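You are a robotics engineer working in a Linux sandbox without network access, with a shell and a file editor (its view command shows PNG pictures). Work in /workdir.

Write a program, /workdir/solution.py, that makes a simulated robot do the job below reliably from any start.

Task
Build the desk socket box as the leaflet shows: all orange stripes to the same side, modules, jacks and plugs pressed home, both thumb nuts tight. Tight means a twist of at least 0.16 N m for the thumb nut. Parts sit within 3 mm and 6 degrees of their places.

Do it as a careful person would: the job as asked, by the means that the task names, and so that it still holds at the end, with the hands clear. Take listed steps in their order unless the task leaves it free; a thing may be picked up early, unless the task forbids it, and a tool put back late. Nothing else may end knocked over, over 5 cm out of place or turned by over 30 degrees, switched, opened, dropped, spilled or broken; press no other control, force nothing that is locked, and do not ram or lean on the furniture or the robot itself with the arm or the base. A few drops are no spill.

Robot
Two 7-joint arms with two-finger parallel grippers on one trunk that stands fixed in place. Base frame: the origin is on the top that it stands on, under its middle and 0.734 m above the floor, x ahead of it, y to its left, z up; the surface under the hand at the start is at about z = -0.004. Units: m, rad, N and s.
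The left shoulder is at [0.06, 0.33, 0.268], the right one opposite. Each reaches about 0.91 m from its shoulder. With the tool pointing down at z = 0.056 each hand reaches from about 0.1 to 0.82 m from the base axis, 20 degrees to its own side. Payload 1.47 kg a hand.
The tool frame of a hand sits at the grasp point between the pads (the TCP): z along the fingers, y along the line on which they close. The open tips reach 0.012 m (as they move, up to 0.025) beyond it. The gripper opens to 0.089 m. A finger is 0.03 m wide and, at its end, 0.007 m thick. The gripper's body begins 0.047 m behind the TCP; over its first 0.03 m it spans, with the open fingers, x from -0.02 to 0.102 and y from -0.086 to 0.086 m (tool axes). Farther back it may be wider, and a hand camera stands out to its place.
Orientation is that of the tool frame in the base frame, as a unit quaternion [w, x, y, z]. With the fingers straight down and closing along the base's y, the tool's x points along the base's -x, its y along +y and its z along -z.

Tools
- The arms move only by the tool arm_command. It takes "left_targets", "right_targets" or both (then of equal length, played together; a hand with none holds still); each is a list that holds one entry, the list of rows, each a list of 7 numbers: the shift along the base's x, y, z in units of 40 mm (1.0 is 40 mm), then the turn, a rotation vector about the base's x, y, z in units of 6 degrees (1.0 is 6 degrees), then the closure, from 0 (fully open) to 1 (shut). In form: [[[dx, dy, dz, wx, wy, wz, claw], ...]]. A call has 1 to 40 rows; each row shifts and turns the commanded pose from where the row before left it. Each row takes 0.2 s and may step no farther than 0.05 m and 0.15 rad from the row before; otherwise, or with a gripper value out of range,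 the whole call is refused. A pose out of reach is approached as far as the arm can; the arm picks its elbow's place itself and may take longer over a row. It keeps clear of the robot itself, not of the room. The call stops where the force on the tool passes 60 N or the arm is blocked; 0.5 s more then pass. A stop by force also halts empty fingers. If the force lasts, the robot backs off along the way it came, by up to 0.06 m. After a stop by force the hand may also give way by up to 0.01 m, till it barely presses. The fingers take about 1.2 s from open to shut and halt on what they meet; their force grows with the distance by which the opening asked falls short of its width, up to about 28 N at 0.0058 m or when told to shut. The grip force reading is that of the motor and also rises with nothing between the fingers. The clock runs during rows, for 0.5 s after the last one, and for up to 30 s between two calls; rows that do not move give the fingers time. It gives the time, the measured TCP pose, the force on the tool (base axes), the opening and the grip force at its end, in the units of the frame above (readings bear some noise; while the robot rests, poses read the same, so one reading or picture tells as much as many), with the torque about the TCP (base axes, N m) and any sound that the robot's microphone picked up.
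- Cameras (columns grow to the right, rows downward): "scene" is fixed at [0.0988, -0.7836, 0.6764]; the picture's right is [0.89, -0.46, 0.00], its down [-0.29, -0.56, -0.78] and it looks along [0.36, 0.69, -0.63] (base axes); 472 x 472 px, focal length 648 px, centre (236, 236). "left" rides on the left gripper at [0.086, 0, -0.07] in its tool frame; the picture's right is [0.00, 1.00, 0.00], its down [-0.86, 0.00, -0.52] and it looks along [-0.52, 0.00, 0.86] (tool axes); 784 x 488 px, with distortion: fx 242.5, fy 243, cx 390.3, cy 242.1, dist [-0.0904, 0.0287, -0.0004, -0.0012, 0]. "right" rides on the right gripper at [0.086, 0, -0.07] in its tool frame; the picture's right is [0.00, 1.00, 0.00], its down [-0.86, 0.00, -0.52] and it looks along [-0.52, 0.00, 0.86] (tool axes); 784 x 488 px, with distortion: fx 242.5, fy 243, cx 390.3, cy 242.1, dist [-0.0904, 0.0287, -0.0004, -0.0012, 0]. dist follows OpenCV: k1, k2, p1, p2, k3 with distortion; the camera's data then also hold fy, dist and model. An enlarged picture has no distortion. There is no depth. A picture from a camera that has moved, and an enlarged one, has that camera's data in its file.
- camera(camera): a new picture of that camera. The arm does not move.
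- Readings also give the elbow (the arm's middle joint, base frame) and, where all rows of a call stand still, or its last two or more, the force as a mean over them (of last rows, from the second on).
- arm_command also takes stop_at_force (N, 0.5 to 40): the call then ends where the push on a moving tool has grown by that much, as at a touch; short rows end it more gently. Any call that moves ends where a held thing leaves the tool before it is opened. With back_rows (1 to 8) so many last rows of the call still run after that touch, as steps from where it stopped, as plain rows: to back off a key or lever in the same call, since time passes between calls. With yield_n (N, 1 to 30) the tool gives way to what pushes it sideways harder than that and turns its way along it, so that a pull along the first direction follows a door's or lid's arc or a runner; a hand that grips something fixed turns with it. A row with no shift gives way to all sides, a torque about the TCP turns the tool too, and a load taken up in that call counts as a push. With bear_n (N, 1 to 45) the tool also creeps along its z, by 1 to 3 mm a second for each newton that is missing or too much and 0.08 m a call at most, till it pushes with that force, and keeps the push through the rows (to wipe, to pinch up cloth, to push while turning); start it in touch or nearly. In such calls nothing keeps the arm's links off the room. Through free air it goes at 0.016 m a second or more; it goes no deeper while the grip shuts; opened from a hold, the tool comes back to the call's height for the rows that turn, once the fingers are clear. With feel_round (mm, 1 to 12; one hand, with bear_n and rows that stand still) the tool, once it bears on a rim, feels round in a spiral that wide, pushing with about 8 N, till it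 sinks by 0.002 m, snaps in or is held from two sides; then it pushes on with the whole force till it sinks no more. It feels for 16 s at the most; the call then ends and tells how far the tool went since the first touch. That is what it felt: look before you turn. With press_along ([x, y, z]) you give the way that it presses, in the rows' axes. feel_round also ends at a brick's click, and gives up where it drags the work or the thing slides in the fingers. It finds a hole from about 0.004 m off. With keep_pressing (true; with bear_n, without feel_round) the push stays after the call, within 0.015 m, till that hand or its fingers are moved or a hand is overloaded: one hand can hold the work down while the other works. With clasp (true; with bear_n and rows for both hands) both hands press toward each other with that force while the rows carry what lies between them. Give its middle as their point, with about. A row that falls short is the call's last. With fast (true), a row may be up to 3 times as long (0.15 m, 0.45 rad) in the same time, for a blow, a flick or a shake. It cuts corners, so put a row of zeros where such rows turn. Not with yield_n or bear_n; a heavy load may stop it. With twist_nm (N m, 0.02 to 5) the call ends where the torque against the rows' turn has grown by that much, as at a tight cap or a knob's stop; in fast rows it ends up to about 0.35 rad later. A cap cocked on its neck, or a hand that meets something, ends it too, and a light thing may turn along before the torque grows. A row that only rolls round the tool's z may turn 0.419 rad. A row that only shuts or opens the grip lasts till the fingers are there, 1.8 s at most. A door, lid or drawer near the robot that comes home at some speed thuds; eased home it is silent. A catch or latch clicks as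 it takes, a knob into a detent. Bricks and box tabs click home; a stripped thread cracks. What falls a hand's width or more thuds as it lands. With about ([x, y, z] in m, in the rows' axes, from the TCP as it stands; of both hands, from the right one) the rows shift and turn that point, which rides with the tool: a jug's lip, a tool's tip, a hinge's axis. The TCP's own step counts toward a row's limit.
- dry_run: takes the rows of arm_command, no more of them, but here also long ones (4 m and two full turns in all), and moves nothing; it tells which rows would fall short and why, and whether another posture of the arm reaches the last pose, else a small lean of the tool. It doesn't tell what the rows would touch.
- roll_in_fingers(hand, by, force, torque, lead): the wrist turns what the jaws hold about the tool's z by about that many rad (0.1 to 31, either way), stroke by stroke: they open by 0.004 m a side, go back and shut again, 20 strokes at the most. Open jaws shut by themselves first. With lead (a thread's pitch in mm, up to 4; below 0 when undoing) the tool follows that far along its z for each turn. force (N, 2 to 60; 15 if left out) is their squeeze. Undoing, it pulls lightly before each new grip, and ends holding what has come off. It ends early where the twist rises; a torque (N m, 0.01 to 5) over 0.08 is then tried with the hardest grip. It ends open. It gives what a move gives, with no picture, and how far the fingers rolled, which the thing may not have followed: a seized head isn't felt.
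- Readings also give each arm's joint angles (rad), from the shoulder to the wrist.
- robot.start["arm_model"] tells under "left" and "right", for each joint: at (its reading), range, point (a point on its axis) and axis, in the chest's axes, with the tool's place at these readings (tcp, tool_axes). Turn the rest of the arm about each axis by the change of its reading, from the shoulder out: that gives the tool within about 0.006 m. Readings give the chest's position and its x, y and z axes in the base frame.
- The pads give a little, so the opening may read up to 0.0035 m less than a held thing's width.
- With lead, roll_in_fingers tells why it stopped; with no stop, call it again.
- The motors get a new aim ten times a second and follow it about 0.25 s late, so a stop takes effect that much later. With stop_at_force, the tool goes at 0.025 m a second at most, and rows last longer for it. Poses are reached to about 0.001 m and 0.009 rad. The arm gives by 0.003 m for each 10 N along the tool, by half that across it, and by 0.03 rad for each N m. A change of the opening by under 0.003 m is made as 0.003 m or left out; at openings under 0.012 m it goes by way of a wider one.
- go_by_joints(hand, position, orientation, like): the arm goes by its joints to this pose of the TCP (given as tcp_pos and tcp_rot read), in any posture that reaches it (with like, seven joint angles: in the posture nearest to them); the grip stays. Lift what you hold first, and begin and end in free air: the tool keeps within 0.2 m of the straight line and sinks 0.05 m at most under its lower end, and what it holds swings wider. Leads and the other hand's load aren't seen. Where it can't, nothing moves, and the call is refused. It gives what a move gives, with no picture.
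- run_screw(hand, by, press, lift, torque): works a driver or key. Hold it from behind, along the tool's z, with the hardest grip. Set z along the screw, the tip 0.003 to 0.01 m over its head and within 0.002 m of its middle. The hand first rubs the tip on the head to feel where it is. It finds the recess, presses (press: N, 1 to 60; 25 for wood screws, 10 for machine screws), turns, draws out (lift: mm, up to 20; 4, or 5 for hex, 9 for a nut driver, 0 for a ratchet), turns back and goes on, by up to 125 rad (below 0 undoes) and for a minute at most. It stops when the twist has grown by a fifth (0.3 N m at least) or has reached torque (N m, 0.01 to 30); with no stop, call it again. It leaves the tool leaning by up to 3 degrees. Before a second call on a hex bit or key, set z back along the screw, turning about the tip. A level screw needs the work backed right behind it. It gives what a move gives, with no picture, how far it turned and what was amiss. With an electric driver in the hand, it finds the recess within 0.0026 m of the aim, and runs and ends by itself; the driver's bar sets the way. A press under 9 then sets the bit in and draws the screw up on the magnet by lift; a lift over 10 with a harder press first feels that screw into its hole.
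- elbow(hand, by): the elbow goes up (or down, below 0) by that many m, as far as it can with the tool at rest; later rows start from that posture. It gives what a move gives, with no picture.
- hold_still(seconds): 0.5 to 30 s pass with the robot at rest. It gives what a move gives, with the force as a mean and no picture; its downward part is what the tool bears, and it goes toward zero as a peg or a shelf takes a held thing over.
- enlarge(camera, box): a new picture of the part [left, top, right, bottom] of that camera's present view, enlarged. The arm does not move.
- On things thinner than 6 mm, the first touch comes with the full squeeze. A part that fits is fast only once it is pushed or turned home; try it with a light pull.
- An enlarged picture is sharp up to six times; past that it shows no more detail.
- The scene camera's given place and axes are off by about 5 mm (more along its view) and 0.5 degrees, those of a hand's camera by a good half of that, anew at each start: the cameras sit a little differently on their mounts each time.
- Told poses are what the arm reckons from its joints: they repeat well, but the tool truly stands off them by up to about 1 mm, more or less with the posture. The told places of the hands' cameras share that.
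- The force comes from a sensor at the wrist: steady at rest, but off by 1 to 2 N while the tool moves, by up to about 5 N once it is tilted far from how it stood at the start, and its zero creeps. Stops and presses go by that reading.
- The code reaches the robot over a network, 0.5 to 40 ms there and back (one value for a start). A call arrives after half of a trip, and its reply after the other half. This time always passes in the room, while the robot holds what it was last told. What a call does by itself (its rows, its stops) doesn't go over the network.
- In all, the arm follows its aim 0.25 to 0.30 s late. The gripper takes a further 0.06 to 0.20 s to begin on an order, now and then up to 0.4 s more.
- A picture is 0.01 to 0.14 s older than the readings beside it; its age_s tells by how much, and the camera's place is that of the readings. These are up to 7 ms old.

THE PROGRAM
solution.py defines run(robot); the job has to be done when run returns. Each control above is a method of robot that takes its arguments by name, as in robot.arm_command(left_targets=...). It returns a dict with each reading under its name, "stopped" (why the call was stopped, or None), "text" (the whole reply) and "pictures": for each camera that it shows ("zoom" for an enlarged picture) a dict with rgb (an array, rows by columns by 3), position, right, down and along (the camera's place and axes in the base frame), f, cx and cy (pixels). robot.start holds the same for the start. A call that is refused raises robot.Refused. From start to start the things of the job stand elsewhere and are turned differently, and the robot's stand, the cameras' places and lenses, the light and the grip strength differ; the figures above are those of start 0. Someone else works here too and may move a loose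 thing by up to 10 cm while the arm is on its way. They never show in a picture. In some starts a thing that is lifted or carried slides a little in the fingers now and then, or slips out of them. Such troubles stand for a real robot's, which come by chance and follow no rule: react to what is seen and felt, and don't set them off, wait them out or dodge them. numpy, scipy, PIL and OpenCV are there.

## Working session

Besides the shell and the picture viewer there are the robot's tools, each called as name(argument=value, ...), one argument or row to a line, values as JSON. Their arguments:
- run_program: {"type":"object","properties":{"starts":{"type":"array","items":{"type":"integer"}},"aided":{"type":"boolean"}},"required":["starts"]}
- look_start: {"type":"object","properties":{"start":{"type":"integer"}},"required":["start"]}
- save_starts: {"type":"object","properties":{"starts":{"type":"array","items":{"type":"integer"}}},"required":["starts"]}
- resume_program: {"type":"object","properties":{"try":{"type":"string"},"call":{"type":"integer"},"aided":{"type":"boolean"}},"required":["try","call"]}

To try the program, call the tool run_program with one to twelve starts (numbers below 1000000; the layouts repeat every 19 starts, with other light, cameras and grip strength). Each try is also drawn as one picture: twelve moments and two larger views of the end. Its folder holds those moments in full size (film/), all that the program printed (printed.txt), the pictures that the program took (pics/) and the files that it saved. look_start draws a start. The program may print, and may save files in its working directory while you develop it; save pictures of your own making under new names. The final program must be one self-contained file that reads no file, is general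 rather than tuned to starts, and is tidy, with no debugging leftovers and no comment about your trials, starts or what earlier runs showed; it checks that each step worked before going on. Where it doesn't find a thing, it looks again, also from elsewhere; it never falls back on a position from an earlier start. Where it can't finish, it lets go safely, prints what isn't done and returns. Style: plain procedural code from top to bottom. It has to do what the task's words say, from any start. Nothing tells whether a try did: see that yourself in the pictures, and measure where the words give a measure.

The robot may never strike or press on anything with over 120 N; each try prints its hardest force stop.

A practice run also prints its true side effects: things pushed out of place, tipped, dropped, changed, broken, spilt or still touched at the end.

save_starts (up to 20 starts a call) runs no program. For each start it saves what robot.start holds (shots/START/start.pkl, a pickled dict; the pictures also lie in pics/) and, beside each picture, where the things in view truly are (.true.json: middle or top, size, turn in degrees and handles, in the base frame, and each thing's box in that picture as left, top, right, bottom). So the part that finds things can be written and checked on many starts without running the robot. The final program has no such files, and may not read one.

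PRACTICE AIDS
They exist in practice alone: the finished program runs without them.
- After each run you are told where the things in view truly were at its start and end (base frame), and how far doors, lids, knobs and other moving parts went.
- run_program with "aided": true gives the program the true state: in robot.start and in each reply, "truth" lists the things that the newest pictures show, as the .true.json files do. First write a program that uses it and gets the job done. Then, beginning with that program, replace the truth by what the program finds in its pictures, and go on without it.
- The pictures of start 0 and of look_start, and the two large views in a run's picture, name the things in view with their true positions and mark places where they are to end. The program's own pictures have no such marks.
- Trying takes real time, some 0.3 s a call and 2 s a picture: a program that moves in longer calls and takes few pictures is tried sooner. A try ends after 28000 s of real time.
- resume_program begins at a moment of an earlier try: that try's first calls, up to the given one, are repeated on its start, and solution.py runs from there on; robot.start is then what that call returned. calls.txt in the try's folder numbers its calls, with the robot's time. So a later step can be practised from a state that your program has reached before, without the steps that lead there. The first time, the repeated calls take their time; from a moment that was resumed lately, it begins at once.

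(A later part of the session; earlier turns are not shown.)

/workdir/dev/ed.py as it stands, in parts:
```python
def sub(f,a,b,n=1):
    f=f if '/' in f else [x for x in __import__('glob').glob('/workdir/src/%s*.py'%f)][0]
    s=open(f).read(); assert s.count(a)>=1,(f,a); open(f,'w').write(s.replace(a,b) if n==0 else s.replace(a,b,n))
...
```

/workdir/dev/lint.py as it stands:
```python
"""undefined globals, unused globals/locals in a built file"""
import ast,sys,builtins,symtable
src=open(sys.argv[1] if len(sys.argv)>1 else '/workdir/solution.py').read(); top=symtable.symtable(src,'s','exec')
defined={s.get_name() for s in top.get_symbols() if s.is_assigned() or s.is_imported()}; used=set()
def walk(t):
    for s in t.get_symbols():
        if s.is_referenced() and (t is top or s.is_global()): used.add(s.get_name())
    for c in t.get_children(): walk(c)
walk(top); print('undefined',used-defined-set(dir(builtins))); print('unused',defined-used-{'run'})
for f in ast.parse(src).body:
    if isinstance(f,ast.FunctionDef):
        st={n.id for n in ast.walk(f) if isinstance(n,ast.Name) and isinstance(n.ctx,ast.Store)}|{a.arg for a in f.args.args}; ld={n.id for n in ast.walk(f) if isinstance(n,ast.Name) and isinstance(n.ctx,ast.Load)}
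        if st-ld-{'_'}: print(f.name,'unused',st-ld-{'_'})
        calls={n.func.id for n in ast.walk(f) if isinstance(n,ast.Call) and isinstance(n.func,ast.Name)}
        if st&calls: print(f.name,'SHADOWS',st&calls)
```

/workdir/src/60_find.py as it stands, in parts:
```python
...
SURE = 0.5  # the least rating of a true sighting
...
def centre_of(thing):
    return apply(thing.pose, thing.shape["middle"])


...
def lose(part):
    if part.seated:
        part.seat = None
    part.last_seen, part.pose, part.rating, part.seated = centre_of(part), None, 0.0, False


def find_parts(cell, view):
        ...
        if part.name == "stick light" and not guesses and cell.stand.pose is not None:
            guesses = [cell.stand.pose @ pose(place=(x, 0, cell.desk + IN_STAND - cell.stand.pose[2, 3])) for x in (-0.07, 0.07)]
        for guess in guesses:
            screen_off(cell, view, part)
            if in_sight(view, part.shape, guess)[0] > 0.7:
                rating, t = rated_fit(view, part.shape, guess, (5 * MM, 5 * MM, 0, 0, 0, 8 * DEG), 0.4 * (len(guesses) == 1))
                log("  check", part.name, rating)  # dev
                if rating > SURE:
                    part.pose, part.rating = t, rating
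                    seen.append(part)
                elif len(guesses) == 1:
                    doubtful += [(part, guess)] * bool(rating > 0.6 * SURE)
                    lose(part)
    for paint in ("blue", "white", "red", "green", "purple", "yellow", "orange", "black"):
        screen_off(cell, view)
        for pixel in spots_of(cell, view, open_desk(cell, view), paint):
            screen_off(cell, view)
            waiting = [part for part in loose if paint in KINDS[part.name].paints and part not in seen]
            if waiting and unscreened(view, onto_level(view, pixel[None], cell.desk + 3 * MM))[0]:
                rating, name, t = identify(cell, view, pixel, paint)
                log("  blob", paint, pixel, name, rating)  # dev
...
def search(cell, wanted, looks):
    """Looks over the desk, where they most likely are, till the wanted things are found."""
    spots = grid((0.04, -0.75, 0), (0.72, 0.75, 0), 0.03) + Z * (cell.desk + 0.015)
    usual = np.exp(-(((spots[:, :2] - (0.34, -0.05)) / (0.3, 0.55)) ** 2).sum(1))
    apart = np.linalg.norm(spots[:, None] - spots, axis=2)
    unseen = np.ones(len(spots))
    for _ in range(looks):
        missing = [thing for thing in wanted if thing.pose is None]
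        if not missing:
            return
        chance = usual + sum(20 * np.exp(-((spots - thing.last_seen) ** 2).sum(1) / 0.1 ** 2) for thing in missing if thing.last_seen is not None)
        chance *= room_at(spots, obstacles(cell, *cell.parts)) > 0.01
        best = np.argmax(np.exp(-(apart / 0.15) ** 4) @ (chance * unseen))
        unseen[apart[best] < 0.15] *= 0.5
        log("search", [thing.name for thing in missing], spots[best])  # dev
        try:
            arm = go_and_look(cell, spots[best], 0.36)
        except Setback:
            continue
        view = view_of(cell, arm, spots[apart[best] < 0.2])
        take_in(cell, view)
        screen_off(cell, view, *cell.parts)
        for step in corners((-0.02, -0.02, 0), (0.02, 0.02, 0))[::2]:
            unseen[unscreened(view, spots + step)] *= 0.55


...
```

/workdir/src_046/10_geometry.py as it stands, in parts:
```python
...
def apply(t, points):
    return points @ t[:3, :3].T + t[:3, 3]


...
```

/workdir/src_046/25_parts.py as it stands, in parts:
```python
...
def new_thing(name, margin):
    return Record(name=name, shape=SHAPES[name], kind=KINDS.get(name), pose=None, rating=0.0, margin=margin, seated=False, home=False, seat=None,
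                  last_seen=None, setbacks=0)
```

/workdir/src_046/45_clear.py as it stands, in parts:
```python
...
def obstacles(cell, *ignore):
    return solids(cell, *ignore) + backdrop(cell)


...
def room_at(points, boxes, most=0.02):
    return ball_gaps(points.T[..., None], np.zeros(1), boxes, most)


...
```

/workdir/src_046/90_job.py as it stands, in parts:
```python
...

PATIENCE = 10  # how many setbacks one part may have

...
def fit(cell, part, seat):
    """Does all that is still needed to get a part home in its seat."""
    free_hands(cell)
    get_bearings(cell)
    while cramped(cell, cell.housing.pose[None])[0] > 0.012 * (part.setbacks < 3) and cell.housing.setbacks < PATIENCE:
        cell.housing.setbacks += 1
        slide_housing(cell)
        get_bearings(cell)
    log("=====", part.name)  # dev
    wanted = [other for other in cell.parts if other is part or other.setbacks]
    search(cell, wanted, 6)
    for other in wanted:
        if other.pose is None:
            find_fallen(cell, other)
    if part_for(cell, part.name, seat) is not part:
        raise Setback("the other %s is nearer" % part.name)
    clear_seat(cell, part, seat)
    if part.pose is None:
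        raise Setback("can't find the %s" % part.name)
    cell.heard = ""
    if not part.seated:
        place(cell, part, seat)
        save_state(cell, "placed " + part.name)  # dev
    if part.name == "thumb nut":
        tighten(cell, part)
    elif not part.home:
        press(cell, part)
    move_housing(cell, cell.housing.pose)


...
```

```bash
cd /workdir; dev/T 049_start123 330 350 200 all | grep -v STATE | head -22; echo; dev/T 049_start141 349 354 200 all | grep -v STATE| tail -4;  dev/T 049_start141 565 572 200 all | grep -v STATE| tail -4; echo; dev/T 049_start136 0 405 120 all | grep -E "end cap|SETBACK" | grep -vE "check|FOUND" | awk '{$1=$1};1' | sed "s/\['end cap'\]//" | cut -c1-90 | tail -42 | paste - - | column -t -s$'\t' | cut -c1-170
```

```text
331.9 refused right from [0.431 -0.076 0.37] [0.745 -0.087 -0.138 1.73 -0.009 1.497 -0.346] to [0.191 -0.292 0.204] [-1.188 -0.596 0. 2.953 0.552 1.908 -2.46] Refused: it found no way there; nothing m
333.9 refused right from [0.302 -0.33 0.25] [-0.222 -0.342 -0.068 2.342 0.271 1.702 -1.4] to [0.191 -0.292 0.204] [-1.188 -0.596 0. 2.953 0.552 1.908 -2.46] Refused: it found no way there; nothing mov
335.3 refused right from [0.217 -0.333 0.22] [-0.688 -0.476 -0.051 2.651 0.408 1.801 -1.918] to [0.191 -0.292 0.204] [-1.188 -0.596 0. 2.953 0.552 1.908 -2.46] Refused: it found no way there; nothing 
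335.3 by rows 5 every row is in reach
337.8 travel right 3 level 0.2041 planned [-1.188 -0.596 0. 2.953 0.552 1.908 -2.46] off 1.0
338.6 >> right hand out of reach, approached as far as the arm can: row 1 (row 1: the arm would meet the robot's body; short by 0.02 m and 0.0 rad)
338.6 SETBACK the right arm didn't arrive: None
340.7 >> right hand out of reach, approached as far as the arm can: row 1 (row 1: the arm would meet the robot's body; short by 0.01 m and 0.0 rad)
340.7 SETBACK the right arm didn't arrive: None
343.3 >> right hand out of reach, approached as far as the arm can: row 1 (row 1: the arm would meet the robot's body; short by 0.00 m and 0.0 rad)
343.3 SETBACK the right arm didn't arrive: None
345.4 >> right hand out of reach, approached as far as the arm can: row 1 (row 1: the arm would meet the robot's body; short by 0.03 m and 0.0 rad)
345.4 SETBACK the right arm didn't arrive: None
347.6 >> right hand out of reach, approached as far as the arm can: row 1 (row 1: the arm would meet the robot's body; short by 0.01 m and 0.0 rad)
347.6 SETBACK the right arm didn't arrive: None

349.6 travel left 2 level 0.3 planned [-1.08 -0.474 0. 2.284 -0. 1.331 1.538] off 0.009
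352.2 travel right 2 level 0.1056 planned [-0.25 -0.431 0. 2.876 -0.1 1.391 -0.1] off 0.0074
353.5 >> right hand out of reach, approached as far as the arm can: row 1 (row 1: the arm would meet the robot's body; short by 0.02 m and 0.0 rad)
353.5 SETBACK the right arm didn't arrive: None
568.5 travel left 2 level 0.3 planned [-1.08 -0.474 0. 2.284 -0. 1.331 2.585] off 0.0078
570.3 travel right 2 level 0.1056 planned [-0.25 -0.431 0. 2.876 -0.1 1.391 -0.1] off 0.0021
571.1 >> right hand out of reach, approached as far as the arm can: row 1 (row 1: the arm would meet the robot's body; short by 0.03 m and 0.0 rad)
571.1 SETBACK the right arm didn't arrive: None
bash: column: command not found
```

```bash
cd /workdir; dev/T 049_start136 0 405 120 all | grep -E "end cap|SETBACK" | grep -vE "check|FOUND" | sed "s/\['end cap'\]//" | cut -c1-80 | tail -44 | paste - - ; cat src/55_look.py | sed -n 1,85p
```

```text
269.9 search  [0.321 -0.255 0.009]	276.9 blob black [756. 188.] end cap 0.09
276.9 blob black [732. 172.] end cap 0.08	276.9 search  [0.173 0.105 0.009]
286.7 blob black [196. 112.] end cap 0.46	286.7 blob black [228. 16.] end cap 0.29
286.7 search  [0.439 0.135 0.009]	294.9 blob black [240. 16.] end cap 0.19
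294.9 blob black [728. 360.] end cap 0.20	294.9 blob black [424. 128.] end cap 0.15
294.9 search  [0.35 -0.555 0.009]	306.5 search  [0.439 0.495 0.009]
313.8 blob black [764. 36.] end cap 0.15	313.8 blob black [24. 348.] end cap 0.25
313.8 blob black [16. 272.] end cap 0.23	313.8 blob black [492. 124.] end cap 0.09
313.8 blob black [180. 484.] end cap 0.16	313.8 blob black [536. 84.] end cap 0.10
313.8 blob black [436. 92.] end cap 0.22	313.8 search  [0.173 0.585 0.009]
325.6 blob black [612. 220.] end cap 0.25	325.6 blob black [648. 148.] end cap 0.16
341.6 perched end cap 0.0 {p48}	341.6 SETBACK can't find the end cap
363.6 STATE setback end cap call 166	363.6 ===== end cap
363.6 search  [0.321 -0.255 0.009]	371.1 blob black [748. 184.] end cap 0.07
371.1 search  [0.173 0.105 0.009]	380.6 blob black [272. 116.] end cap 0.69
380.6 fetch end cap tilt 89.85	380.6 plan end cap 3.91 direct 8.31 here 0.66 there 0.11
391.9 SETBACK found no clear way for the right arm	393.0 STATE setback end cap call 177
393.0 ===== end cap	393.0 fetch end cap tilt 89.85
393.0 plan end cap 4.04 direct 8.82 here 0.66 there 0.11	393.0 SETBACK found no clear way for the right arm
396.6 STATE setback end cap call 178	396.6 ===== end cap
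396.6 fetch end cap tilt 89.85	396.6 plan end cap 3.94 direct 8.82 here 0.66 there 0.11
404.2 inspect end cap -> end cap 0.79 0.79 0.79 [14.63 -6.59 -10.15] [115.77 -52	404.2 SETBACK the end cap needs another grasp
# ---------------------------------------------------------------- the hand cameras

def enlarged(cell, arm, box):
    picture = cell.robot.enlarge(camera=arm.hand, box=[int(round(v)) for v in box])["pictures"]["zoom"]
    tool = camera_pose(picture) @ inverse(arm.told_camera)
    view = make_view(picture, tool @ arm.camera)
    view.update(arm=arm, tool=tool, width=arm.width)
    keep(cell, arm, picture, view)  # dev
    return view


def view_of(cell, arm, points):
    """An enlarged picture that shows these points, as far as the camera sees them."""
    lens = arm.lens
    seen = apply(inverse(arm.tool @ arm.camera), points)
    seen[:, 2] = np.maximum(seen[:, 2], 0.5 * np.linalg.norm(seen[:, :2], axis=1))
    matrix = np.array([[lens["f"], 0, lens["cx"]], [0, lens["fy"], lens["cy"]], [0, 0, 1]], float)
    pixels = cv2.projectPoints(seen, np.zeros(3), np.zeros(3), matrix, np.array(lens["dist"], float))[0][:, 0]
    size = np.array(lens["rgb"].shape[1::-1])
    lo, hi = np.clip([pixels.min(0), pixels.max(0)], 0, size)
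    half = size / 2 * np.clip(((hi - lo) / size).max(), 1 / 6, 0.75)
    middle = np.clip((lo + hi) / 2, half, size - half)
    return enlarged(cell, arm, [*(middle - half), *(middle + half)])


def finger_shape(opening):
    """The edges of the finger tips that a hand's own camera sees."""
    tip, dark, edges = tip_of(opening) / MM, contrast("black", "desk"), []
    for s in (-1, 1):
        y = s * opening / 2 / MM
        edges += [edge((-11, y - 0.1 * s, tip - 1.2), (11, y - 0.1 * s, tip - 1.2), -s * Y, Z, dark, 0, True),
                  edge((-14.1, y - 0.1 * s, tip - 4), (-14.1, y - 0.1 * s, tip - 34), -s * Y, -X, dark, 0, True),
                  edge((16, y + 7 * s, tip - 5), (16, y + 7 * s, tip - 18), X, s * Y, dark, 0, True),
                  edge((15.1, y + 2.6 * s, tip - 1), (15.1, y + 6.2 * s, tip - 1), X, Z, dark, 0, True, 3)]
    return dict(edges=edge_table(edges), boxes=np.zeros((0, 2, 3)), spacing=2 * MM)


def calibrate(cell, arm):
    """Finds how the camera truly sits on the hand, from pictures of the fingers."""
    views, shapes = [], []
    for opening in (0.027, 0.058, 0.085):
        set_opening(cell, arm, opening)
        shapes.append(finger_shape(arm.width))
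        tips = box_at((0, 0, tip_of(arm.width) - 0.017), (0.022, arm.width / 2 + 0.013, 0.023))
        views.append(view_of(cell, arm, apply(arm.tool, corners(*tips))))
        views[-1]["camera"] = arm.told_camera
    t, origin = np.eye(4), np.zeros(3)
    for span in ((5, 5, 5, 0, 0, 0), (2, 2, 2, 10, 10, 10)):
        t, _ = search_pose(views[1], shapes[1], t, origin, np.array(span) * MM, 2 * MM, 4000)
    t, share = polish_pose(views, shapes, t, origin, np.array([4, 4, 4, 8, 8, 8]) * MM, np.eye(4), 2 * MM, np.array([1, 0.7, 0.5, 0.3, 0.2]) * MM)
    log("calibrated", arm.hand, t[:3, 3] / MM, turn_between(np.eye(4), t) / DEG, share)  # dev
    if share < 0.7:
        travel(cell, arm, cell.dice.choice(parking_spots(arm)))
        raise Setback("can't make out the %s fingers" % arm.hand)
    arm.camera = inverse(t) @ arm.told_camera


def new_cell(robot):
    start = robot.start
    cell = Record(robot=robot, arms=[new_arm(start, hand) for hand in ("left", "right")], desk=-0.004, heard="", reserved=[],
                  dice=np.random.default_rng(0), housing=new_thing("housing", 0.3 * MM),
                  leaflet=new_thing("leaflet", 9 * MM), stand=new_thing("stand", 2 * MM))
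    cell.parts = [new_thing(name, 2.5 * MM) for step in STEPS for name, _ in step]
    cell.things = [cell.housing, cell.leaflet, cell.stand, *cell.parts]
    note(cell, start)
    for arm in cell.arms:
        arm.lens = start["pictures"][arm.hand]
        arm.camera = arm.told_camera = inverse(arm.tool) @ camera_pose(arm.lens)
    return cell


def strain(slack, gap):
    """What it costs to come near a joint's limit or an obstacle; without end beyond them."""
    cost = 3 * np.clip(1 - slack / 0.45, 0, None) ** 2 + 3 * np.clip(1 - gap / (8 * MM), 0, None) ** 2
    return np.where((slack > 0.06) & (gap > 0), cost, np.inf)


def misgiving(arm, tools):
    """What it costs to try poses like those at which the arm has failed."""
    apart = [np.linalg.norm(tools[:, :2, 3] - t[:2, 3], axis=1) / 0.06 + np.linalg.norm(tools[:, :3, :3] - t[:3, :3], axis=(1, 2)) / 0.4
             for t in arm.failed]
    return sum(4 * np.exp(-distance ** 2) for distance in apart)


def effort(arm, q):
```

```bash
cd /workdir; grep -E "picture" runs/049_start136/log.txt | awk '($1>276 && $1<287) || ($1>371 && $1<405)' | cut -c1-60; grep -c "can't find" runs/0{37,42,43,46,48}_start*/printed.txt | grep -v ":0"; set -- $(grep -E "picture" runs/049_start136/log.txt | awk '($1>276 && $1<287) || ($1>396 && $1<405) {print $3}'); dev/V 049_start136 3 0.6 $1 $2 $3
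```

```text
 276.9   picture 40 right
 286.7   picture 41 left
 371.1   picture 49 right
 380.6   picture 50 left
 404.2   picture 51 left
 404.2   picture 52 left
runs/043_start84/printed.txt:1
runs/043_start85/printed.txt:1
runs/043_start89/printed.txt:2
```

View /workdir/v/a.png

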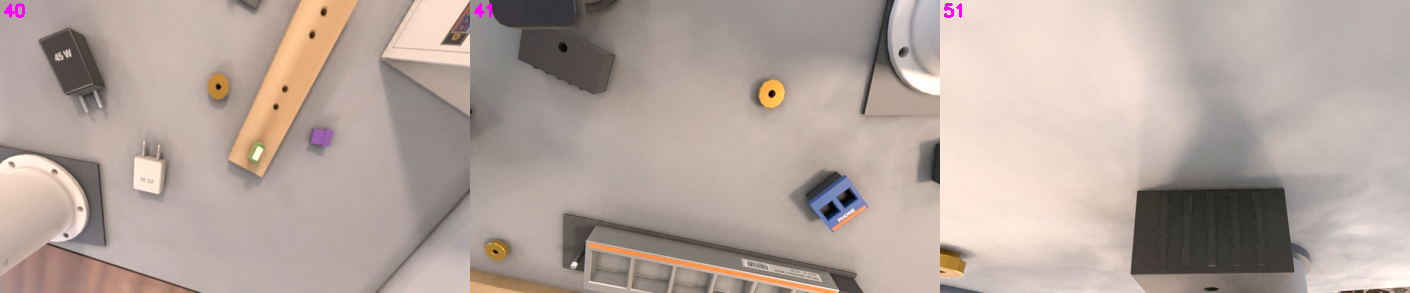

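```bash
cd /workdir; cat > /tmp/e3.py <<'EOF'
exec(open('/workdir/dev/ed.py').read())
sub('60','''                    part.pose, part.rating = t, rating
                    seen.append(part)
    for part, guess in doubtful:''','''                    part.pose, part.rating = t, rating
                    seen.append(part)
                elif part and part.pose is None and rating > 0.7 * SURE:
                    part.glimpsed = apply(t, part.shape["middle"])
    for part, guess in doubtful:''')
sub('60','''        chance = usual + sum(20 * np.exp(-((spots - thing.last_seen) ** 2).sum(1) / 0.1 ** 2) for thing in missing if thing.last_seen is not None)
        chance *= room_at(spots, obstacles(cell, *cell.parts)) > 0.01
        best = np.argmax(np.exp(-(apart / 0.15) ** 4) @ (chance * unseen))
''','''        hints = [place for thing in missing for place in (thing.last_seen, thing.glimpsed) if place is not None]
        chance = usual + sum(20 * np.exp(-((spots - place) ** 2).sum(1) / 0.1 ** 2) for place in hints)
        chance *= room_at(spots, obstacles(cell, *cell.parts)) > 0.01
        whim = 0.1 * max(thing.setbacks for thing in missing) * cell.dice.random(len(spots))
        best = np.argmax(np.exp(-(apart / 0.15) ** 4) @ (chance * unseen) * (1 + whim))
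''')
sub('60','''    """Looks over the desk, where they most likely are, till the wanted things are found."""''',
'''    """Looks over the desk, where they most likely are, till the wanted things are found; after setbacks, from other places than before."""''')
sub('25','last_seen=None, setbacks=0)','last_seen=None, glimpsed=None, setbacks=0)')
sub('60','''    part.last_seen, part.pose, part.rating, part.seated = centre_of(part), None, 0.0, False''',
'''    part.last_seen, part.glimpsed, part.pose, part.rating, part.seated = centre_of(part), None, None, 0.0, False''')
sub('90','PATIENCE = 10 ','PATIENCE = 15 ')
sub('90','    search(cell, wanted, 6)\n','    search(cell, wanted, 6 + part.setbacks)\n')
EOF
python3 /tmp/e3.py; python3 dev/build.py dev/e_run.py; python3 dev/lint.py; diff -r src src_046 | grep -c '^[<>]'; sed -n 85,130p src/55_look.py
```

```text
undefined set()
unused {'on_stud', 'jack_shape'}
68
def effort(arm, q):
    return 0.15 * np.abs(q - arm.q).max(-1)


def vantages(cell, middle, distance, arms):
    """Arms and tool poses for a look at a point from above, the best first."""
    yaws, slants = np.arange(0, 360, 20) * DEG, np.array([(0, 13), (0, 30), (-25, 25), (-40, 30)]) * DEG
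    axes = np.array([turn(Z * yaw) @ DOWN @ turn(Y * lean) for yaw in yaws for lean, _ in slants])
    lean, off = np.tile(slants, (len(yaws), 1)).T
    eyes = middle - distance * (np.cos(off)[:, None] * axes[:, :, 2] - np.sin(off)[:, None] * axes[:, :, 0])
    found = []
    for arm in arms:
        boxes = obstacles(cell) + parked_solids(other_of(cell, arm))
        tools = np.array([pose(r, eye - r @ arm.camera[:3, 3]) for r, eye in zip(axes, eyes)])
        q, slack = joints_for(arm, tools)
        gap = np.minimum(hand_gaps(tools, arm.width, boxes, 0.05), arm_gaps(arm, q, boxes)) - 0.03
        cost = strain(slack, gap) + effort(arm, q) + misgiving(arm, tools) + off - lean
        found += [(c, arm, tool) for c, tool in zip(cost, tools) if np.isfinite(c)]
    return [(arm, tool) for _, arm, tool in sorted(found, key=lambda f: f[0])]


def park(cell, arm):
    """Takes an arm out of the other's way."""
    spots = parking_spots(arm)
    if np.linalg.norm(arm.tool[:3, 3] - spots[0, :3, 3]) > 0.02:
        q, slack = joints_for(arm, spots)
        travel(cell, arm, spots[np.argmin(strain(slack, 1) + effort(arm, q))])


def reach(cell, arm, target, opening=None):
    park(cell, other_of(cell, arm))
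    travel(cell, arm, target, opening)


def go_and_look(cell, middle, distance):
    """Takes a camera over a point, by chance in one of the better ways, and gives its arm."""
    choices = vantages(cell, middle, distance, [arm for arm in cell.arms if not arm.held])[:6]
    for i in np.argsort(np.arange(len(choices)) + 6 * cell.dice.random(len(choices)))[:3]:
        try:
            reach(cell, *choices[i])
            return choices[i][0]
        except Setback as setback:
            log(setback)  # dev
            continue
    raise Setback("found no place to look from")
```

run_program(
  starts=[132,136,143,144,145,146,147,148,149,150,151,152],
)

```text
start 132: the program ran to its end; ended at 1631 s after 959 calls; force stops 2, the hardest at 61 N; side effects: none; picture: runs/050_start132/film.png
truly, at the start (base frame, m): socket housing middle [0.357, -0.16, 0.022], turned -87.0 degrees; end cap middle [0.265, -0.466, 0.015], turned -25.0 degrees; end cap middle [0.258, -0.242, 0.015], turned -68.0 degrees; switch module middle [0.344, 0.243, 0.012], turned 17.0 degrees; socket module middle [0.479, -0.101, 0.011], turned 62.0 degrees; socket module middle [0.301, 0.157, 0.011], turned -76.0 degrees; charging module middle [0.243, 0.242, 0.011], turned 165.0 degrees; data module middle [0.436, 0.407, 0.011], turned 58.0 degrees; phone module middle [0.138, 0.078, 0.011], turned -168.0 degrees; network jack middle [0.462, 0.1, 0.003], turned 110.0 degrees; network jack middle [0.48, 0.214, 0.003], turned 87.0 degrees; network jack middle [0.466, -0.002, 0.003], turned 171.0 degrees; network jack middle [0.225, -0.107, 0.003], turned -150.0 degrees; tablet charger middle [0.662, -0.398, 0.008], turned -133.0 degrees; power adaptor middle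 [0.454, -0.161, 0.01], turned 14.0 degrees; stick light middle [0.501, -0.466, 0.033], turned -83.0 degrees
truly, at the end (base frame, m): socket housing middle [0.341, -0.176, 0.022], turned -91.0 degrees; end cap middle [0.337, -0.343, 0.021], turned -92.0 degrees; end cap middle [0.345, -0.01, 0.021], turned 89.0 degrees; switch module middle [0.344, -0.056, 0.034], turned -91.0 degrees; socket module middle [0.343, -0.104, 0.033], turned -92.0 degrees; socket module middle [0.341, -0.152, 0.033], turned -91.0 degrees; charging module middle [0.34, -0.2, 0.033], turned -91.0 degrees; data module middle [0.339, -0.248, 0.033], turned -91.0 degrees; phone module middle [0.338, -0.296, 0.033], turned -92.0 degrees; network jack middle [0.341, -0.238, 0.046], turned -90.0 degrees; network jack middle [0.341, -0.259, 0.046], turned -92.0 degrees; network jack middle [0.34, -0.286, 0.046], turned 89.0 degrees; network jack middle [0.34, -0.307, 0.046], turned -92.0 degrees; tablet charger middle [0.345, -0.104, 0.06], turned -92.0 degrees; power adaptor middle [0.343, -0.152, 0.064], turned 89.0 degrees; stick light middle [0.348, -0.2, 0.063], turned 89.0 degrees
The socket box is built.

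start 136: the program ran to its end; ended at 1683 s after 1004 calls; force stops 0; side effects: none; picture: runs/050_start136/film.png
truly, at the start (base frame, m): socket housing middle [0.325, 0.111, 0.021], turned -103.0 degrees; end cap middle [0.09, -0.016, 0.014], turned -25.0 degrees; end cap middle [0.288, -0.308, 0.014], turned -79.0 degrees; switch module middle [0.357, 0.688, 0.012], turned 175.0 degrees; socket module middle [0.453, 0.357, 0.01], turned 134.0 degrees; charging module middle [0.433, 0.138, 0.01], turned 126.0 degrees; data module middle [0.29, 0.613, 0.01], turned -120.0 degrees; phone module middle [0.227, 0.248, 0.01], turned 132.0 degrees; network jack middle [0.401, 0.431, 0.002], turned -14.0 degrees; network jack middle [0.29, 0.465, 0.002], turned -28.0 degrees; network jack middle [0.428, -0.18, 0.002], turned -179.0 degrees; network jack middle [0.483, 0.202, 0.002], turned 155.0 degrees; tablet charger middle [0.214, -0.254, 0.007], turned -3.0 degrees; power adaptor middle [0.133, -0.168, 0.009], turned -155.0 degrees; stick light middle [0.347, -0.208, 0.033], turned -106.0 degrees; thumb nut middle [0.291, -0.151, 0.001], turned 157.0 degrees
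truly, at the end (base frame, m): socket housing middle [0.324, 0.114, 0.021], turned -103.0 degrees; end cap middle [0.287, -0.049, 0.02], turned -104.0 degrees; end cap middle [0.36, 0.276, 0.02], turned 77.0 degrees; switch module middle [0.35, 0.231, 0.034], turned -103.0 degrees; socket module middle [0.34, 0.184, 0.032], turned -103.0 degrees; socket module middle [0.329, 0.137, 0.032], turned -103.0 degrees; charging module middle [0.319, 0.091, 0.032], turned -103.0 degrees; data module middle [0.308, 0.044, 0.032], turned -103.0 degrees; phone module middle [0.298, -0.003, 0.032], turned -103.0 degrees; network jack middle [0.312, 0.054, 0.045], turned -103.0 degrees; network jack middle [0.308, 0.033, 0.045], turned -103.0 degrees; network jack middle [0.302, 0.007, 0.045], turned -102.0 degrees; network jack middle [0.297, -0.014, 0.045], turned 77.0 degrees; tablet charger middle [0.342, 0.184, 0.06], turned -103.0 degrees; power adaptor middle [0.331, 0.137, 0.064], turned -103.0 degrees; stick light middle [0.327, 0.089, 0.062], turned 77.0 degrees
solution.py:2049: RuntimeWarning: invalid value encountered in arccos
  log("lined up", (inverse(cell.housing.pose @ seat) @ arm.tool @ arm.in_hand)[:3, 3] / MM, turn_between(cell.housing.pose @ seat, arm.tool @ arm.in_hand) / DEG, "lean", np.arccos(-arm.tool[2, 2]) / DEG)  # dev
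At the phone module: the phone module isn't where it was
At the end cap: found no way to press the end cap
The socket box is built.

start 143: the program ran to its end; ended at 1825 s after 1075 calls; force stops 0; side effects: none; picture: runs/050_start143/film.png
truly, at the start (base frame, m): socket housing middle [0.34, -0.217, 0.022], turned 89.0 degrees; end cap middle [0.146, -0.431, 0.015], turned -150.0 degrees; end cap middle [0.234, -0.655, 0.015], turned -157.0 degrees; switch module middle [0.251, 0.021, 0.013], turned -13.0 degrees; socket module middle [0.49, 0.211, 0.011], turned -114.0 degrees; socket module middle [0.437, 0.106, 0.011], turned -69.0 degrees; charging module middle [0.368, 0.121, 0.011], turned -88.0 degrees; data module middle [0.444, 0.003, 0.011], turned -108.0 degrees; phone module middle [0.121, 0.045, 0.011], turned 101.0 degrees; network jack middle [0.258, -0.232, 0.003], turned -33.0 degrees; network jack middle [0.424, -0.27, 0.003], turned 40.0 degrees; network jack middle [0.572, -0.482, 0.003], turned -158.0 degrees; network jack middle [0.466, -0.317, 0.003], turned 84.0 degrees; tablet charger middle [0.353, -0.536, 0.008], turned 77.0 degrees; power adaptor middle [0.423, -0.654, 0.01], turned 102.0 degrees; stick light middle [0.439, -0.569, 0.034], turned -92.0 degrees
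truly, at the end (base frame, m): socket housing middle [0.339, -0.218, 0.022], turned 88.0 degrees; end cap middle [0.333, -0.384, 0.021], turned -92.0 degrees; end cap middle [0.345, -0.051, 0.021], turned 88.0 degrees; switch module middle [0.334, -0.338, 0.035], turned 88.0 degrees; socket module middle [0.336, -0.29, 0.033], turned 88.0 degrees; socket module middle [0.338, -0.242, 0.033], turned 88.0 degrees; charging module middle [0.34, -0.194, 0.033], turned 88.0 degrees; data module middle [0.341, -0.146, 0.033], turned 88.0 degrees; phone module middle [0.343, -0.098, 0.033], turned 88.0 degrees; network jack middle [0.339, -0.156, 0.046], turned 88.0 degrees; network jack middle [0.34, -0.135, 0.046], turned 88.0 degrees; network jack middle [0.341, -0.108, 0.046], turned 88.0 degrees; network jack middle [0.342, -0.087, 0.046], turned -92.0 degrees; tablet charger middle [0.334, -0.289, 0.061], turned -92.0 degrees; power adaptor middle [0.336, -0.241, 0.065], turned -92.0 degrees; stick light middle [0.332, -0.193, 0.063], turned -92.0 degrees
At the green jack: the green jack slipped out of the fingers
At the green jack: the green jack needs another grasp
At the purple jack: the purple jack needs another grasp
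At the charger: the charger isn't where it was
At the stick light: can't find the stick light
The socket box is built.

start 144: the program ran to its end; ended at 1513 s after 932 calls; force stops 0; side effects: none; picture: runs/050_start144/film.png
truly, at the start (base frame, m): socket housing middle [0.305, -0.181, 0.025], turned 94.0 degrees; end cap middle [0.376, -0.133, 0.018], turned 1.0 degrees; end cap middle [0.272, -0.535, 0.018], turned 85.0 degrees; switch module middle [0.326, 0.067, 0.016], turned 94.0 degrees; socket module middle [0.096, 0.032, 0.014], turned 12.0 degrees; socket module middle [0.514, 0.348, 0.014], turned -153.0 degrees; charging module middle [0.502, 0.228, 0.014], turned 86.0 degrees; data module middle [0.405, 0.077, 0.014], turned -135.0 degrees; phone module middle [0.085, 0.173, 0.014], turned -81.0 degrees; network jack middle [0.437, -0.157, 0.006], turned 30.0 degrees; network jack middle [0.166, -0.13, 0.006], turned -105.0 degrees; network jack middle [0.184, 0.06, 0.006], turned 77.0 degrees; network jack middle [0.178, -0.294, 0.006], turned -119.0 degrees; tablet charger middle [0.319, -0.454, 0.011], turned -89.0 degrees; power adaptor middle [0.408, -0.239, 0.013], turned 32.0 degrees; stick light middle [0.439, -0.534, 0.037], turned -85.0 degrees
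truly, at the end (base frame, m): socket housing middle [0.303, -0.18, 0.025], turned 94.0 degrees; end cap middle [0.29, -0.013, 0.024], turned 95.0 degrees; end cap middle [0.315, -0.346, 0.024], turned -85.0 degrees; switch module middle [0.312, -0.299, 0.038], turned 94.0 degrees; socket module middle [0.308, -0.251, 0.036], turned 94.0 degrees; socket module middle [0.304, -0.204, 0.036], turned 94.0 degrees; charging module middle [0.301, -0.156, 0.036], turned 94.0 degrees; data module middle [0.297, -0.108, 0.036], turned 94.0 degrees; phone module middle [0.294, -0.06, 0.036], turned 94.0 degrees; network jack middle [0.296, -0.118, 0.049], turned 95.0 degrees; network jack middle [0.294, -0.097, 0.049], turned 94.0 degrees; network jack middle [0.292, -0.071, 0.049], turned 94.0 degrees; network jack middle [0.291, -0.05, 0.049], turned -85.0 degrees; tablet charger middle [0.306, -0.252, 0.064], turned -86.0 degrees; power adaptor middle [0.302, -0.203, 0.068], turned -86.0 degrees; stick light middle [0.293, -0.156, 0.066], turned 94.0 degrees
The socket box is built.

start 145: the program ran to its end; ended at 1610 s after 954 calls; force stops 2, the hardest at 62 N; side effects: none; picture: runs/050_start145/film.png
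truly, at the start (base frame, m): socket housing middle [0.285, -0.006, 0.025], turned -73.0 degrees; end cap middle [0.351, -0.249, 0.018], turned 34.0 degrees; end cap middle [0.385, -0.374, 0.018], turned -139.0 degrees; switch module middle [0.411, 0.367, 0.016], turned 142.0 degrees; socket module middle [0.167, 0.517, 0.014], turned 53.0 degrees; socket module middle [0.187, 0.262, 0.014], turned -63.0 degrees; charging module middle [0.103, -0.022, 0.014], turned 158.0 degrees; data module middle [0.333, 0.356, 0.014], turned 39.0 degrees; phone module middle [0.397, 0.489, 0.014], turned -167.0 degrees; network jack middle [0.139, 0.147, 0.007], turned 124.0 degrees; network jack middle [0.347, 0.144, 0.007], turned 8.0 degrees; network jack middle [0.187, -0.082, 0.007], turned -86.0 degrees; network jack middle [0.266, 0.219, 0.007], turned -101.0 degrees; tablet charger middle [0.178, 0.013, 0.011], turned 97.0 degrees; power adaptor middle [0.482, -0.192, 0.013], turned -179.0 degrees; stick light middle [0.467, -0.333, 0.037], turned -75.0 degrees
truly, at the end (base frame, m): socket housing middle [0.286, -0.007, 0.025], turned -79.0 degrees; end cap middle [0.317, -0.171, 0.024], turned -80.0 degrees; switch module middle [0.263, 0.111, 0.038], turned -79.0 degrees; socket module middle [0.272, 0.064, 0.037], turned -79.0 degrees; socket module middle [0.281, 0.017, 0.037], turned -79.0 degrees; charging module middle [0.29, -0.03, 0.037], turned -79.0 degrees; data module middle [0.299, -0.078, 0.037], turned -79.0 degrees; phone module middle [0.308, -0.125, 0.037], turned -79.0 degrees; network jack middle [0.299, -0.067, 0.05], turned -79.0 degrees; network jack middle [0.303, -0.088, 0.05], turned 101.0 degrees; network jack middle [0.308, -0.114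, 0.05], turned -80.0 degrees; network jack middle [0.312, -0.135, 0.05], turned -78.0 degrees; power adaptor middle [0.283, 0.017, 0.068], turned 101.0 degrees; stick light middle [0.298, -0.029, 0.066], turned -79.0 degrees; thumb nut middle [0.256, 0.149, 0.051], turned -99.0 degrees; thumb nut middle [0.315, -0.163, 0.051], turned -106.0 degrees
The socket box is built.

start 146: the program ran to its end; ended at 1560 s after 973 calls; force stops 0; side effects: none; picture: runs/050_start146/film.png
truly, at the start (base frame, m): socket housing middle [0.321, -0.001, 0.023], turned -85.0 degrees; end cap middle [0.306, -0.243, 0.016], turned 166.0 degrees; end cap middle [0.44, -0.457, 0.016], turned -90.0 degrees; switch module middle [0.128, 0.108, 0.014], turned -37.0 degrees; socket module middle [0.43, 0.35, 0.012], turned -137.0 degrees; socket module middle [0.248, 0.316, 0.012], turned 53.0 degrees; charging module middle [0.567, 0.342, 0.012], turned 116.0 degrees; data module middle [0.33, 0.388, 0.012], turned 171.0 degrees; phone module middle [0.246, 0.468, 0.012], turned 158.0 degrees; network jack middle [0.215, 0.246, 0.004], turned -69.0 degrees; network jack middle [0.315, 0.285, 0.004], turned -165.0 degrees; network jack middle [0.166, 0.031, 0.004], turned -133.0 degrees; network jack middle [0.36, 0.24, 0.004], turned -70.0 degrees; tablet charger middle [0.101, -0.141, 0.009], turned 42.0 degrees; power adaptor middle [0.4, -0.122, 0.014], turned -24.0 degrees; stick light middle [0.463, -0.36, 0.035], turned -80.0 degrees
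truly, at the end (base frame, m): socket housing middle [0.318, -0.004, 0.023], turned -86.0 degrees; end cap middle [0.306, 0.162, 0.022], turned 94.0 degrees; end cap middle [0.33, -0.169, 0.022], turned -86.0 degrees; switch module middle [0.309, 0.116, 0.036], turned -86.0 degrees; socket module middle [0.313, 0.068, 0.034], turned -86.0 degrees; socket module middle [0.316, 0.02, 0.034], turned -86.0 degrees; charging module middle [0.32, -0.028, 0.034], turned -86.0 degrees; data module middle [0.323, -0.075, 0.034], turned -86.0 degrees; phone module middle [0.327, -0.123, 0.034], turned -86.0 degrees; network jack middle [0.324, -0.065, 0.047], turned 95.0 degrees; network jack middle [0.326, -0.086, 0.047], turned 94.0 degrees; network jack middle [0.328, -0.113, 0.047], turned 94.0 degrees; network jack middle [0.329, -0.134, 0.047], turned 94.0 degrees; tablet charger middle [0.315, 0.069, 0.062], turned -86.0 degrees; power adaptor middle [0.318, 0.02, 0.066], turned 94.0 degrees; stick light middle [0.328, -0.027, 0.064], turned -86.0 degrees
The socket box is built.

start 147: the program ran to its end; ended at 1722 s after 1056 calls; force stops 0; side effects: none; picture: runs/050_start147/film.png
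truly, at the start (base frame, m): socket housing middle [0.191, -0.153, 0.02], turned -99.0 degrees; end cap middle [0.303, -0.307, 0.013], turned 89.0 degrees; end cap middle [0.407, -0.622, 0.013], turned 129.0 degrees; switch module middle [0.583, 0.144, 0.011], turned 30.0 degrees; socket module middle [0.207, 0.122, 0.009], turned -176.0 degrees; socket module middle [0.305, 0.307, 0.009], turned 123.0 degrees; charging module middle [0.342, 0.054, 0.009], turned 104.0 degrees; data module middle [0.447, 0.062, 0.009], turned 132.0 degrees; phone module middle [0.321, 0.173, 0.009], turned 130.0 degrees; network jack middle [0.338, -0.19, 0.002], turned -89.0 degrees; network jack middle [0.452, 0.187, 0.002], turned -174.0 degrees; network jack middle [0.41, -0.184, 0.002], turned -153.0 degrees; network jack middle [0.342, -0.143, 0.002], turned -92.0 degrees; tablet charger middle [0.208, -0.467, 0.006], turned -111.0 degrees; power adaptor middle [0.293, -0.418, 0.013], turned -90.0 degrees; stick light middle [0.405, -0.523, 0.032], turned -83.0 degrees
truly, at the end (base frame, m): socket housing middle [0.27, -0.093, 0.02], turned -75.0 degrees; end cap middle [0.225, 0.068, 0.019], turned 107.0 degrees; end cap middle [0.314, -0.253, 0.019], turned -75.0 degrees; switch module middle [0.238, 0.023, 0.033], turned -75.0 degrees; socket module middle [0.264, -0.07, 0.032], turned -75.0 degrees; charging module middle [0.276, -0.116, 0.032], turned -75.0 degrees; data module middle [0.289, -0.163, 0.032], turned -75.0 degrees; phone module middle [0.301, -0.209, 0.032], turned -75.0 degrees; network jack middle [0.288, -0.152, 0.045], turned -75.0 degrees; network jack middle [0.294, -0.172, 0.045], turned -75.0 degrees; network jack middle [0.301, -0.198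, 0.045], turned -74.0 degrees; network jack middle [0.306, -0.219, 0.045], turned -75.0 degrees; power adaptor middle [0.265, -0.069, 0.063], turned 105.0 degrees; stick light middle [0.284, -0.114, 0.061], turned -74.0 degrees; thumb nut middle [0.228, 0.06, 0.046], turned 51.0 degrees; thumb nut middle [0.312, -0.246, 0.046], turned -158.0 degrees
At the yellow jack: the yellow jack slipped out of the fingers
At the green jack: the green jack slipped out of the fingers
At the charger: the charger isn't where it was
At the charger: the charger needs another grasp
The socket box is built.

start 148: the program ran to its end; ended at 1608 s after 934 calls; force stops 0; side effects: none; picture: runs/050_start148/film.png
truly, at the start (base frame, m): socket housing middle [0.354, -0.03, 0.021], turned 102.0 degrees; end cap middle [0.362, -0.341, 0.014], turned -162.0 degrees; end cap middle [0.554, -0.332, 0.014], turned 18.0 degrees; switch module middle [0.429, 0.494, 0.012], turned 172.0 degrees; socket module middle [0.36, 0.293, 0.01], turned -157.0 degrees; socket module middle [0.441, 0.0, 0.01], turned 119.0 degrees; charging module middle [0.445, 0.111, 0.01], turned -66.0 degrees; data module middle [0.541, 0.285, 0.01], turned 59.0 degrees; phone module middle [0.227, 0.327, 0.01], turned 86.0 degrees; network jack middle [0.359, 0.221, 0.003], turned 30.0 degrees; network jack middle [0.153, 0.194, 0.003], turned 101.0 degrees; network jack middle [0.492, -0.064, 0.003], turned 46.0 degrees; network jack middle [0.481, 0.222, 0.003], turned 139.0 degrees; tablet charger middle [0.198, -0.309, 0.007], turned -19.0 degrees; power adaptor middle [0.261, -0.514, 0.009], turned 25.0 degrees; stick light middle [0.489, -0.381, 0.033], turned -83.0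 degrees
truly, at the end (base frame, m): socket housing middle [0.36, -0.028, 0.021], turned 102.0 degrees; end cap middle [0.395, -0.191, 0.02], turned -79.0 degrees; end cap middle [0.326, 0.135, 0.02], turned 102.0 degrees; switch module middle [0.385, -0.145, 0.034], turned 102.0 degrees; socket module middle [0.375, -0.098, 0.032], turned 102.0 degrees; socket module middle [0.365, -0.051, 0.032], turned 102.0 degrees; charging module middle [0.355, -0.004, 0.032], turned 102.0 degrees; data module middle [0.345, 0.043, 0.032], turned 102.0 degrees; phone module middle [0.335, 0.09, 0.032], turned 102.0 degrees; network jack middle [0.345, 0.032, 0.045], turned -77.0 degrees; network jack middle [0.341, 0.053, 0.045], turned -78.0 degrees; network jack middle [0.335, 0.079, 0.045], turned -78.0 degrees; network jack middle [0.331, 0.099, 0.045], turned 102.0 degrees; power adaptor middle [0.363, -0.051, 0.064], turned 102.0 degrees; stick light middle [0.347, -0.006, 0.062], turned 102.0 degrees; thumb nut middle [0.393, -0.183, 0.047], turned -90.0 degrees
The socket box is built.

start 149: the program ran to its end; ended at 1566 s after 941 calls; force stops 0; side effects: none; picture: runs/050_start149/film.png
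truly, at the start (base frame, m): socket housing middle [0.315, -0.078, 0.026], turned -75.0 degrees; end cap middle [0.399, -0.468, 0.019], turned -53.0 degrees; end cap middle [0.368, -0.372, 0.019], turned -30.0 degrees; switch module middle [0.391, 0.407, 0.017], turned -44.0 degrees; socket module middle [0.484, 0.208, 0.015], turned 82.0 degrees; socket module middle [0.105, -0.073, 0.015], turned -143.0 degrees; charging module middle [0.394, 0.075, 0.015], turned -64.0 degrees; data module middle [0.159, 0.138, 0.015], turned 69.0 degrees; phone module middle [0.176, -0.017, 0.015], turned -16.0 degrees; network jack middle [0.14, -0.254, 0.007], turned -47.0 degrees; network jack middle [0.237, 0.241, 0.007], turned 162.0 degrees; network jack middle [0.422, -0.151, 0.007], turned 165.0 degrees; network jack middle [0.349, 0.245, 0.007], turned -24.0 degrees; tablet charger middle [0.175, -0.139, 0.012], turned 102.0 degrees; power adaptor middle [0.304, -0.555, 0.014], turned 71.0 degrees; stick light middle [0.493, -0.405, 0.038], turned -77.0 degrees
truly, at the end (base frame, m): socket housing middle [0.311, -0.077, 0.026], turned -76.0 degrees; end cap middle [0.353, -0.238, 0.025], turned -73.0 degrees; end cap middle [0.269, 0.084, 0.025], turned 104.0 degrees; switch module middle [0.281, 0.039, 0.039], turned -75.0 degrees; socket module middle [0.293, -0.007, 0.037], turned -76.0 degrees; socket module middle [0.305, -0.054, 0.037], turned -75.0 degrees; charging module middle [0.317, -0.1, 0.037], turned -76.0 degrees; data module middle [0.329, -0.147, 0.037], turned -76.0 degrees; phone module middle [0.341, -0.193, 0.037], turned -76.0 degrees; network jack middle [0.328, -0.136, 0.05], turned 104.0 degrees; network jack middle [0.333, -0.156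, 0.05], turned 104.0 degrees; network jack middle [0.34, -0.182, 0.05], turned 104.0 degrees; network jack middle [0.345, -0.203, 0.05], turned -75.0 degrees; tablet charger middle [0.295, -0.007, 0.065], turned -76.0 degrees; power adaptor middle [0.307, -0.053, 0.069], turned -75.0 degrees; stick light middle [0.325, -0.098, 0.067], turned -76.0 degrees
The socket box is built.

start 150: the program ran to its end; ended at 1784 s after 1088 calls; force stops 0; side effects: none; picture: runs/050_start150/film.png
truly, at the start (base frame, m): socket housing middle [0.299, 0.056, 0.019], turned -102.0 degrees; end cap middle [0.205, 0.187, 0.012], turned -103.0 degrees; end cap middle [0.26, -0.191, 0.012], turned -113.0 degrees; switch module middle [0.494, 0.351, 0.009], turned -108.0 degrees; socket module middle [0.114, 0.179, 0.008], turned 141.0 degrees; socket module middle [0.399, 0.369, 0.008], turned -24.0 degrees; charging module middle [0.192, 0.419, 0.008], turned -87.0 degrees; data module middle [0.457, 0.478, 0.008], turned 61.0 degrees; phone module middle [0.438, 0.2, 0.008], turned -8.0 degrees; network jack middle [0.382, 0.291, 0.0], turned -127.0 degrees; network jack middle [0.348, 0.395, 0.0], turned -63.0 degrees; network jack middle [0.384, -0.085, 0.0], turned 8.0 degrees; network jack middle [0.569, 0.27, 0.0], turned 166.0 degrees; tablet charger middle [0.117, -0.147, 0.005], turned -149.0 degrees; power adaptor middle [0.413, -0.344, 0.007], turned -176.0 degrees; stick light middle [0.315, -0.302, 0.03], turned -104.0 degrees
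truly, at the end (base frame, m): socket housing middle [0.297, 0.056, 0.019], turned -102.0 degrees; end cap middle [0.331, 0.219, 0.018], turned 78.0 degrees; end cap middle [0.263, -0.107, 0.018], turned -101.0 degrees; switch module middle [0.321, 0.173, 0.031], turned -102.0 degrees; socket module middle [0.311, 0.126, 0.03], turned -102.0 degrees; socket module middle [0.302, 0.079, 0.03], turned -102.0 degrees; charging module middle [0.292, 0.032, 0.03], turned -102.0 degrees; data module middle [0.282, -0.015, 0.03], turned -102.0 degrees; phone module middle [0.272, -0.062, 0.03], turned -102.0 degrees; network jack middle [0.286, -0.005, 0.043], turned -102.0 degrees; network jack middle [0.282, -0.025, 0.043], turned 78.0 degrees; network jack middle [0.277, -0.052, 0.043], turned -101.0 degrees; network jack middle [0.272, -0.072, 0.043], turned 78.0 degrees; tablet charger middle [0.313, 0.126, 0.057], turned -102.0 degrees; power adaptor middle [0.304, 0.079, 0.061], turned -102.0 degrees; stick light middle [0.3, 0.031, 0.06], turned 78.0 degrees
At the charging module: the charging module slipped out of the fingers
At the charging module: the charging module slipped out of the fingers
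At the yellow jack: the yellow jack slipped out of the fingers
At the yellow jack: the yellow jack slipped out of the fingers
At the yellow jack: the yellow jack needs another grasp
At the end cap: the end cap needs another grasp
The socket box is built.

start 151: the program ran to its end; ended at 1904 s after 1102 calls; force stops 2, the hardest at 60 N; side effects: none; picture: runs/050_start151/film.png
truly, at the start (base frame, m): socket housing middle [0.357, -0.16, 0.022], turned -87.0 degrees; end cap middle [0.265, -0.466, 0.015], turned -25.0 degrees; end cap middle [0.258, -0.242, 0.015], turned -68.0 degrees; switch module middle [0.344, 0.243, 0.012], turned 17.0 degrees; socket module middle [0.478, -0.105, 0.011], turned 59.0 degrees; socket module middle [0.301, 0.157, 0.011], turned -76.0 degrees; charging module middle [0.243, 0.242, 0.011], turned 165.0 degrees; data module middle [0.436, 0.407, 0.011], turned 58.0 degrees; phone module middle [0.138, 0.078, 0.011], turned -168.0 degrees; network jack middle [0.462, 0.1, 0.003], turned 110.0 degrees; network jack middle [0.48, 0.214, 0.003], turned 87.0 degrees; network jack middle [0.466, -0.002, 0.003], turned 171.0 degrees; network jack middle [0.225, -0.107, 0.003], turned -150.0 degrees; tablet charger middle [0.662, -0.398, 0.008], turned -133.0 degrees; power adaptor middle [0.451, -0.164, 0.01], turned 19.0 degrees; stick light middle [0.501, -0.466, 0.033], turned -83.0 degrees
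truly, at the end (base frame, m): socket housing middle [0.35, -0.157, 0.022], turned -88.0 degrees; end cap middle [0.356, -0.324, 0.021], turned -87.0 degrees; end cap middle [0.345, 0.01, 0.021], turned 92.0 degrees; switch module middle [0.346, -0.037, 0.034], turned -88.0 degrees; socket module middle [0.348, -0.085, 0.033], turned -88.0 degrees; socket module middle [0.349, -0.133, 0.033], turned -88.0 degrees; charging module middle [0.351, -0.181, 0.033], turned -88.0 degrees; data module middle [0.352, -0.229, 0.033], turned -88.0 degrees; phone module middle [0.354, -0.277, 0.033], turned -88.0 degrees; network jack middle [0.354, -0.218, 0.046], turned -88.0 degrees; network jack middle [0.355, -0.239, 0.046], turned 92.0 degrees; network jack middle [0.356, -0.266, 0.046], turned 92.0 degrees; network jack middle [0.356, -0.287, 0.046], turned -89.0 degrees; tablet charger middle [0.35, -0.085, 0.06], turned 92.0 degrees; power adaptor middle [0.351, -0.133, 0.064], turned 92.0 degrees; stick light middle [0.359, -0.181, 0.063], turned 92.0 degrees
At the green jack: the right arm didn't arrive: None
At the green jack: the green jack slipped out of the fingers
At the green jack: the green jack needs another grasp
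At the charger: the charger slipped out of the fingers
The socket box is built.

start 152: the program ran to its end; ended at 1678 s after 1019 calls; force stops 0; side effects: none; picture: runs/050_start152/film.png
truly, at the start (base frame, m): socket housing middle [0.222, -0.149, 0.023], turned -180.0 degrees; end cap middle [0.263, -0.271, 0.016], turned -37.0 degrees; end cap middle [0.339, -0.355, 0.016], turned -75.0 degrees; switch module middle [0.415, 0.382, 0.014], turned -27.0 degrees; socket module middle [0.306, -0.054, 0.012], turned 153.0 degrees; socket module middle [0.376, 0.233, 0.012], turned -103.0 degrees; charging module middle [0.319, 0.301, 0.012], turned 0.0 degrees; data module middle [0.181, 0.298, 0.012], turned 69.0 degrees; phone module middle [0.376, 0.042, 0.012], turned 166.0 degrees; network jack middle [0.275, 0.09, 0.004], turned 135.0 degrees; network jack middle [0.401, 0.297, 0.004], turned -26.0 degrees; network jack middle [0.586, -0.327, 0.004], turned -118.0 degrees; network jack middle [0.439, -0.149, 0.004], turned 30.0 degrees; tablet charger middle [0.456, -0.203, 0.009], turned 84.0 degrees; power adaptor middle [0.383, -0.042, 0.011], turned 16.0 degrees; stick light middle [0.43, -0.43, 0.035], turned -98.0 degrees
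truly, at the end (base frame, m): socket housing middle [0.302, -0.128, 0.023], turned 162.0 degrees; end cap middle [0.143, -0.078, 0.022], turned 162.0 degrees; end cap middle [0.461, -0.178, 0.022], turned -18.0 degrees; switch module middle [0.417, -0.164, 0.036], turned 162.0 degrees; socket module middle [0.371, -0.15, 0.034], turned 162.0 degrees; socket module middle [0.325, -0.135, 0.034], turned 162.0 degrees; charging module middle [0.279, -0.121, 0.034], turned 162.0 degrees; data module middle [0.234, -0.106, 0.034], turned 162.0 degrees; phone module middle [0.188, -0.092, 0.034], turned 162.0 degrees; network jack middle [0.243, -0.111, 0.047], turned 162.0 degrees; network jack middle [0.223, -0.105, 0.047], turned -18.0 degrees; network jack middle [0.197, -0.097, 0.047], turned 163.0 degrees; network jack middle [0.177, -0.09, 0.047], turned -17.0 degrees; tablet charger middle [0.371, -0.152, 0.062], turned -18.0 degrees; power adaptor middle [0.325, -0.137, 0.066], turned 162.0 degrees; stick light middle [0.277, -0.128, 0.064], turned 162.0 degrees
At the switch module: the switch module slipped out of the fingers
At the adaptor: the adaptor slipped out of the fingers
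At the adaptor: the adaptor isn't where it was
The socket box is built.
```

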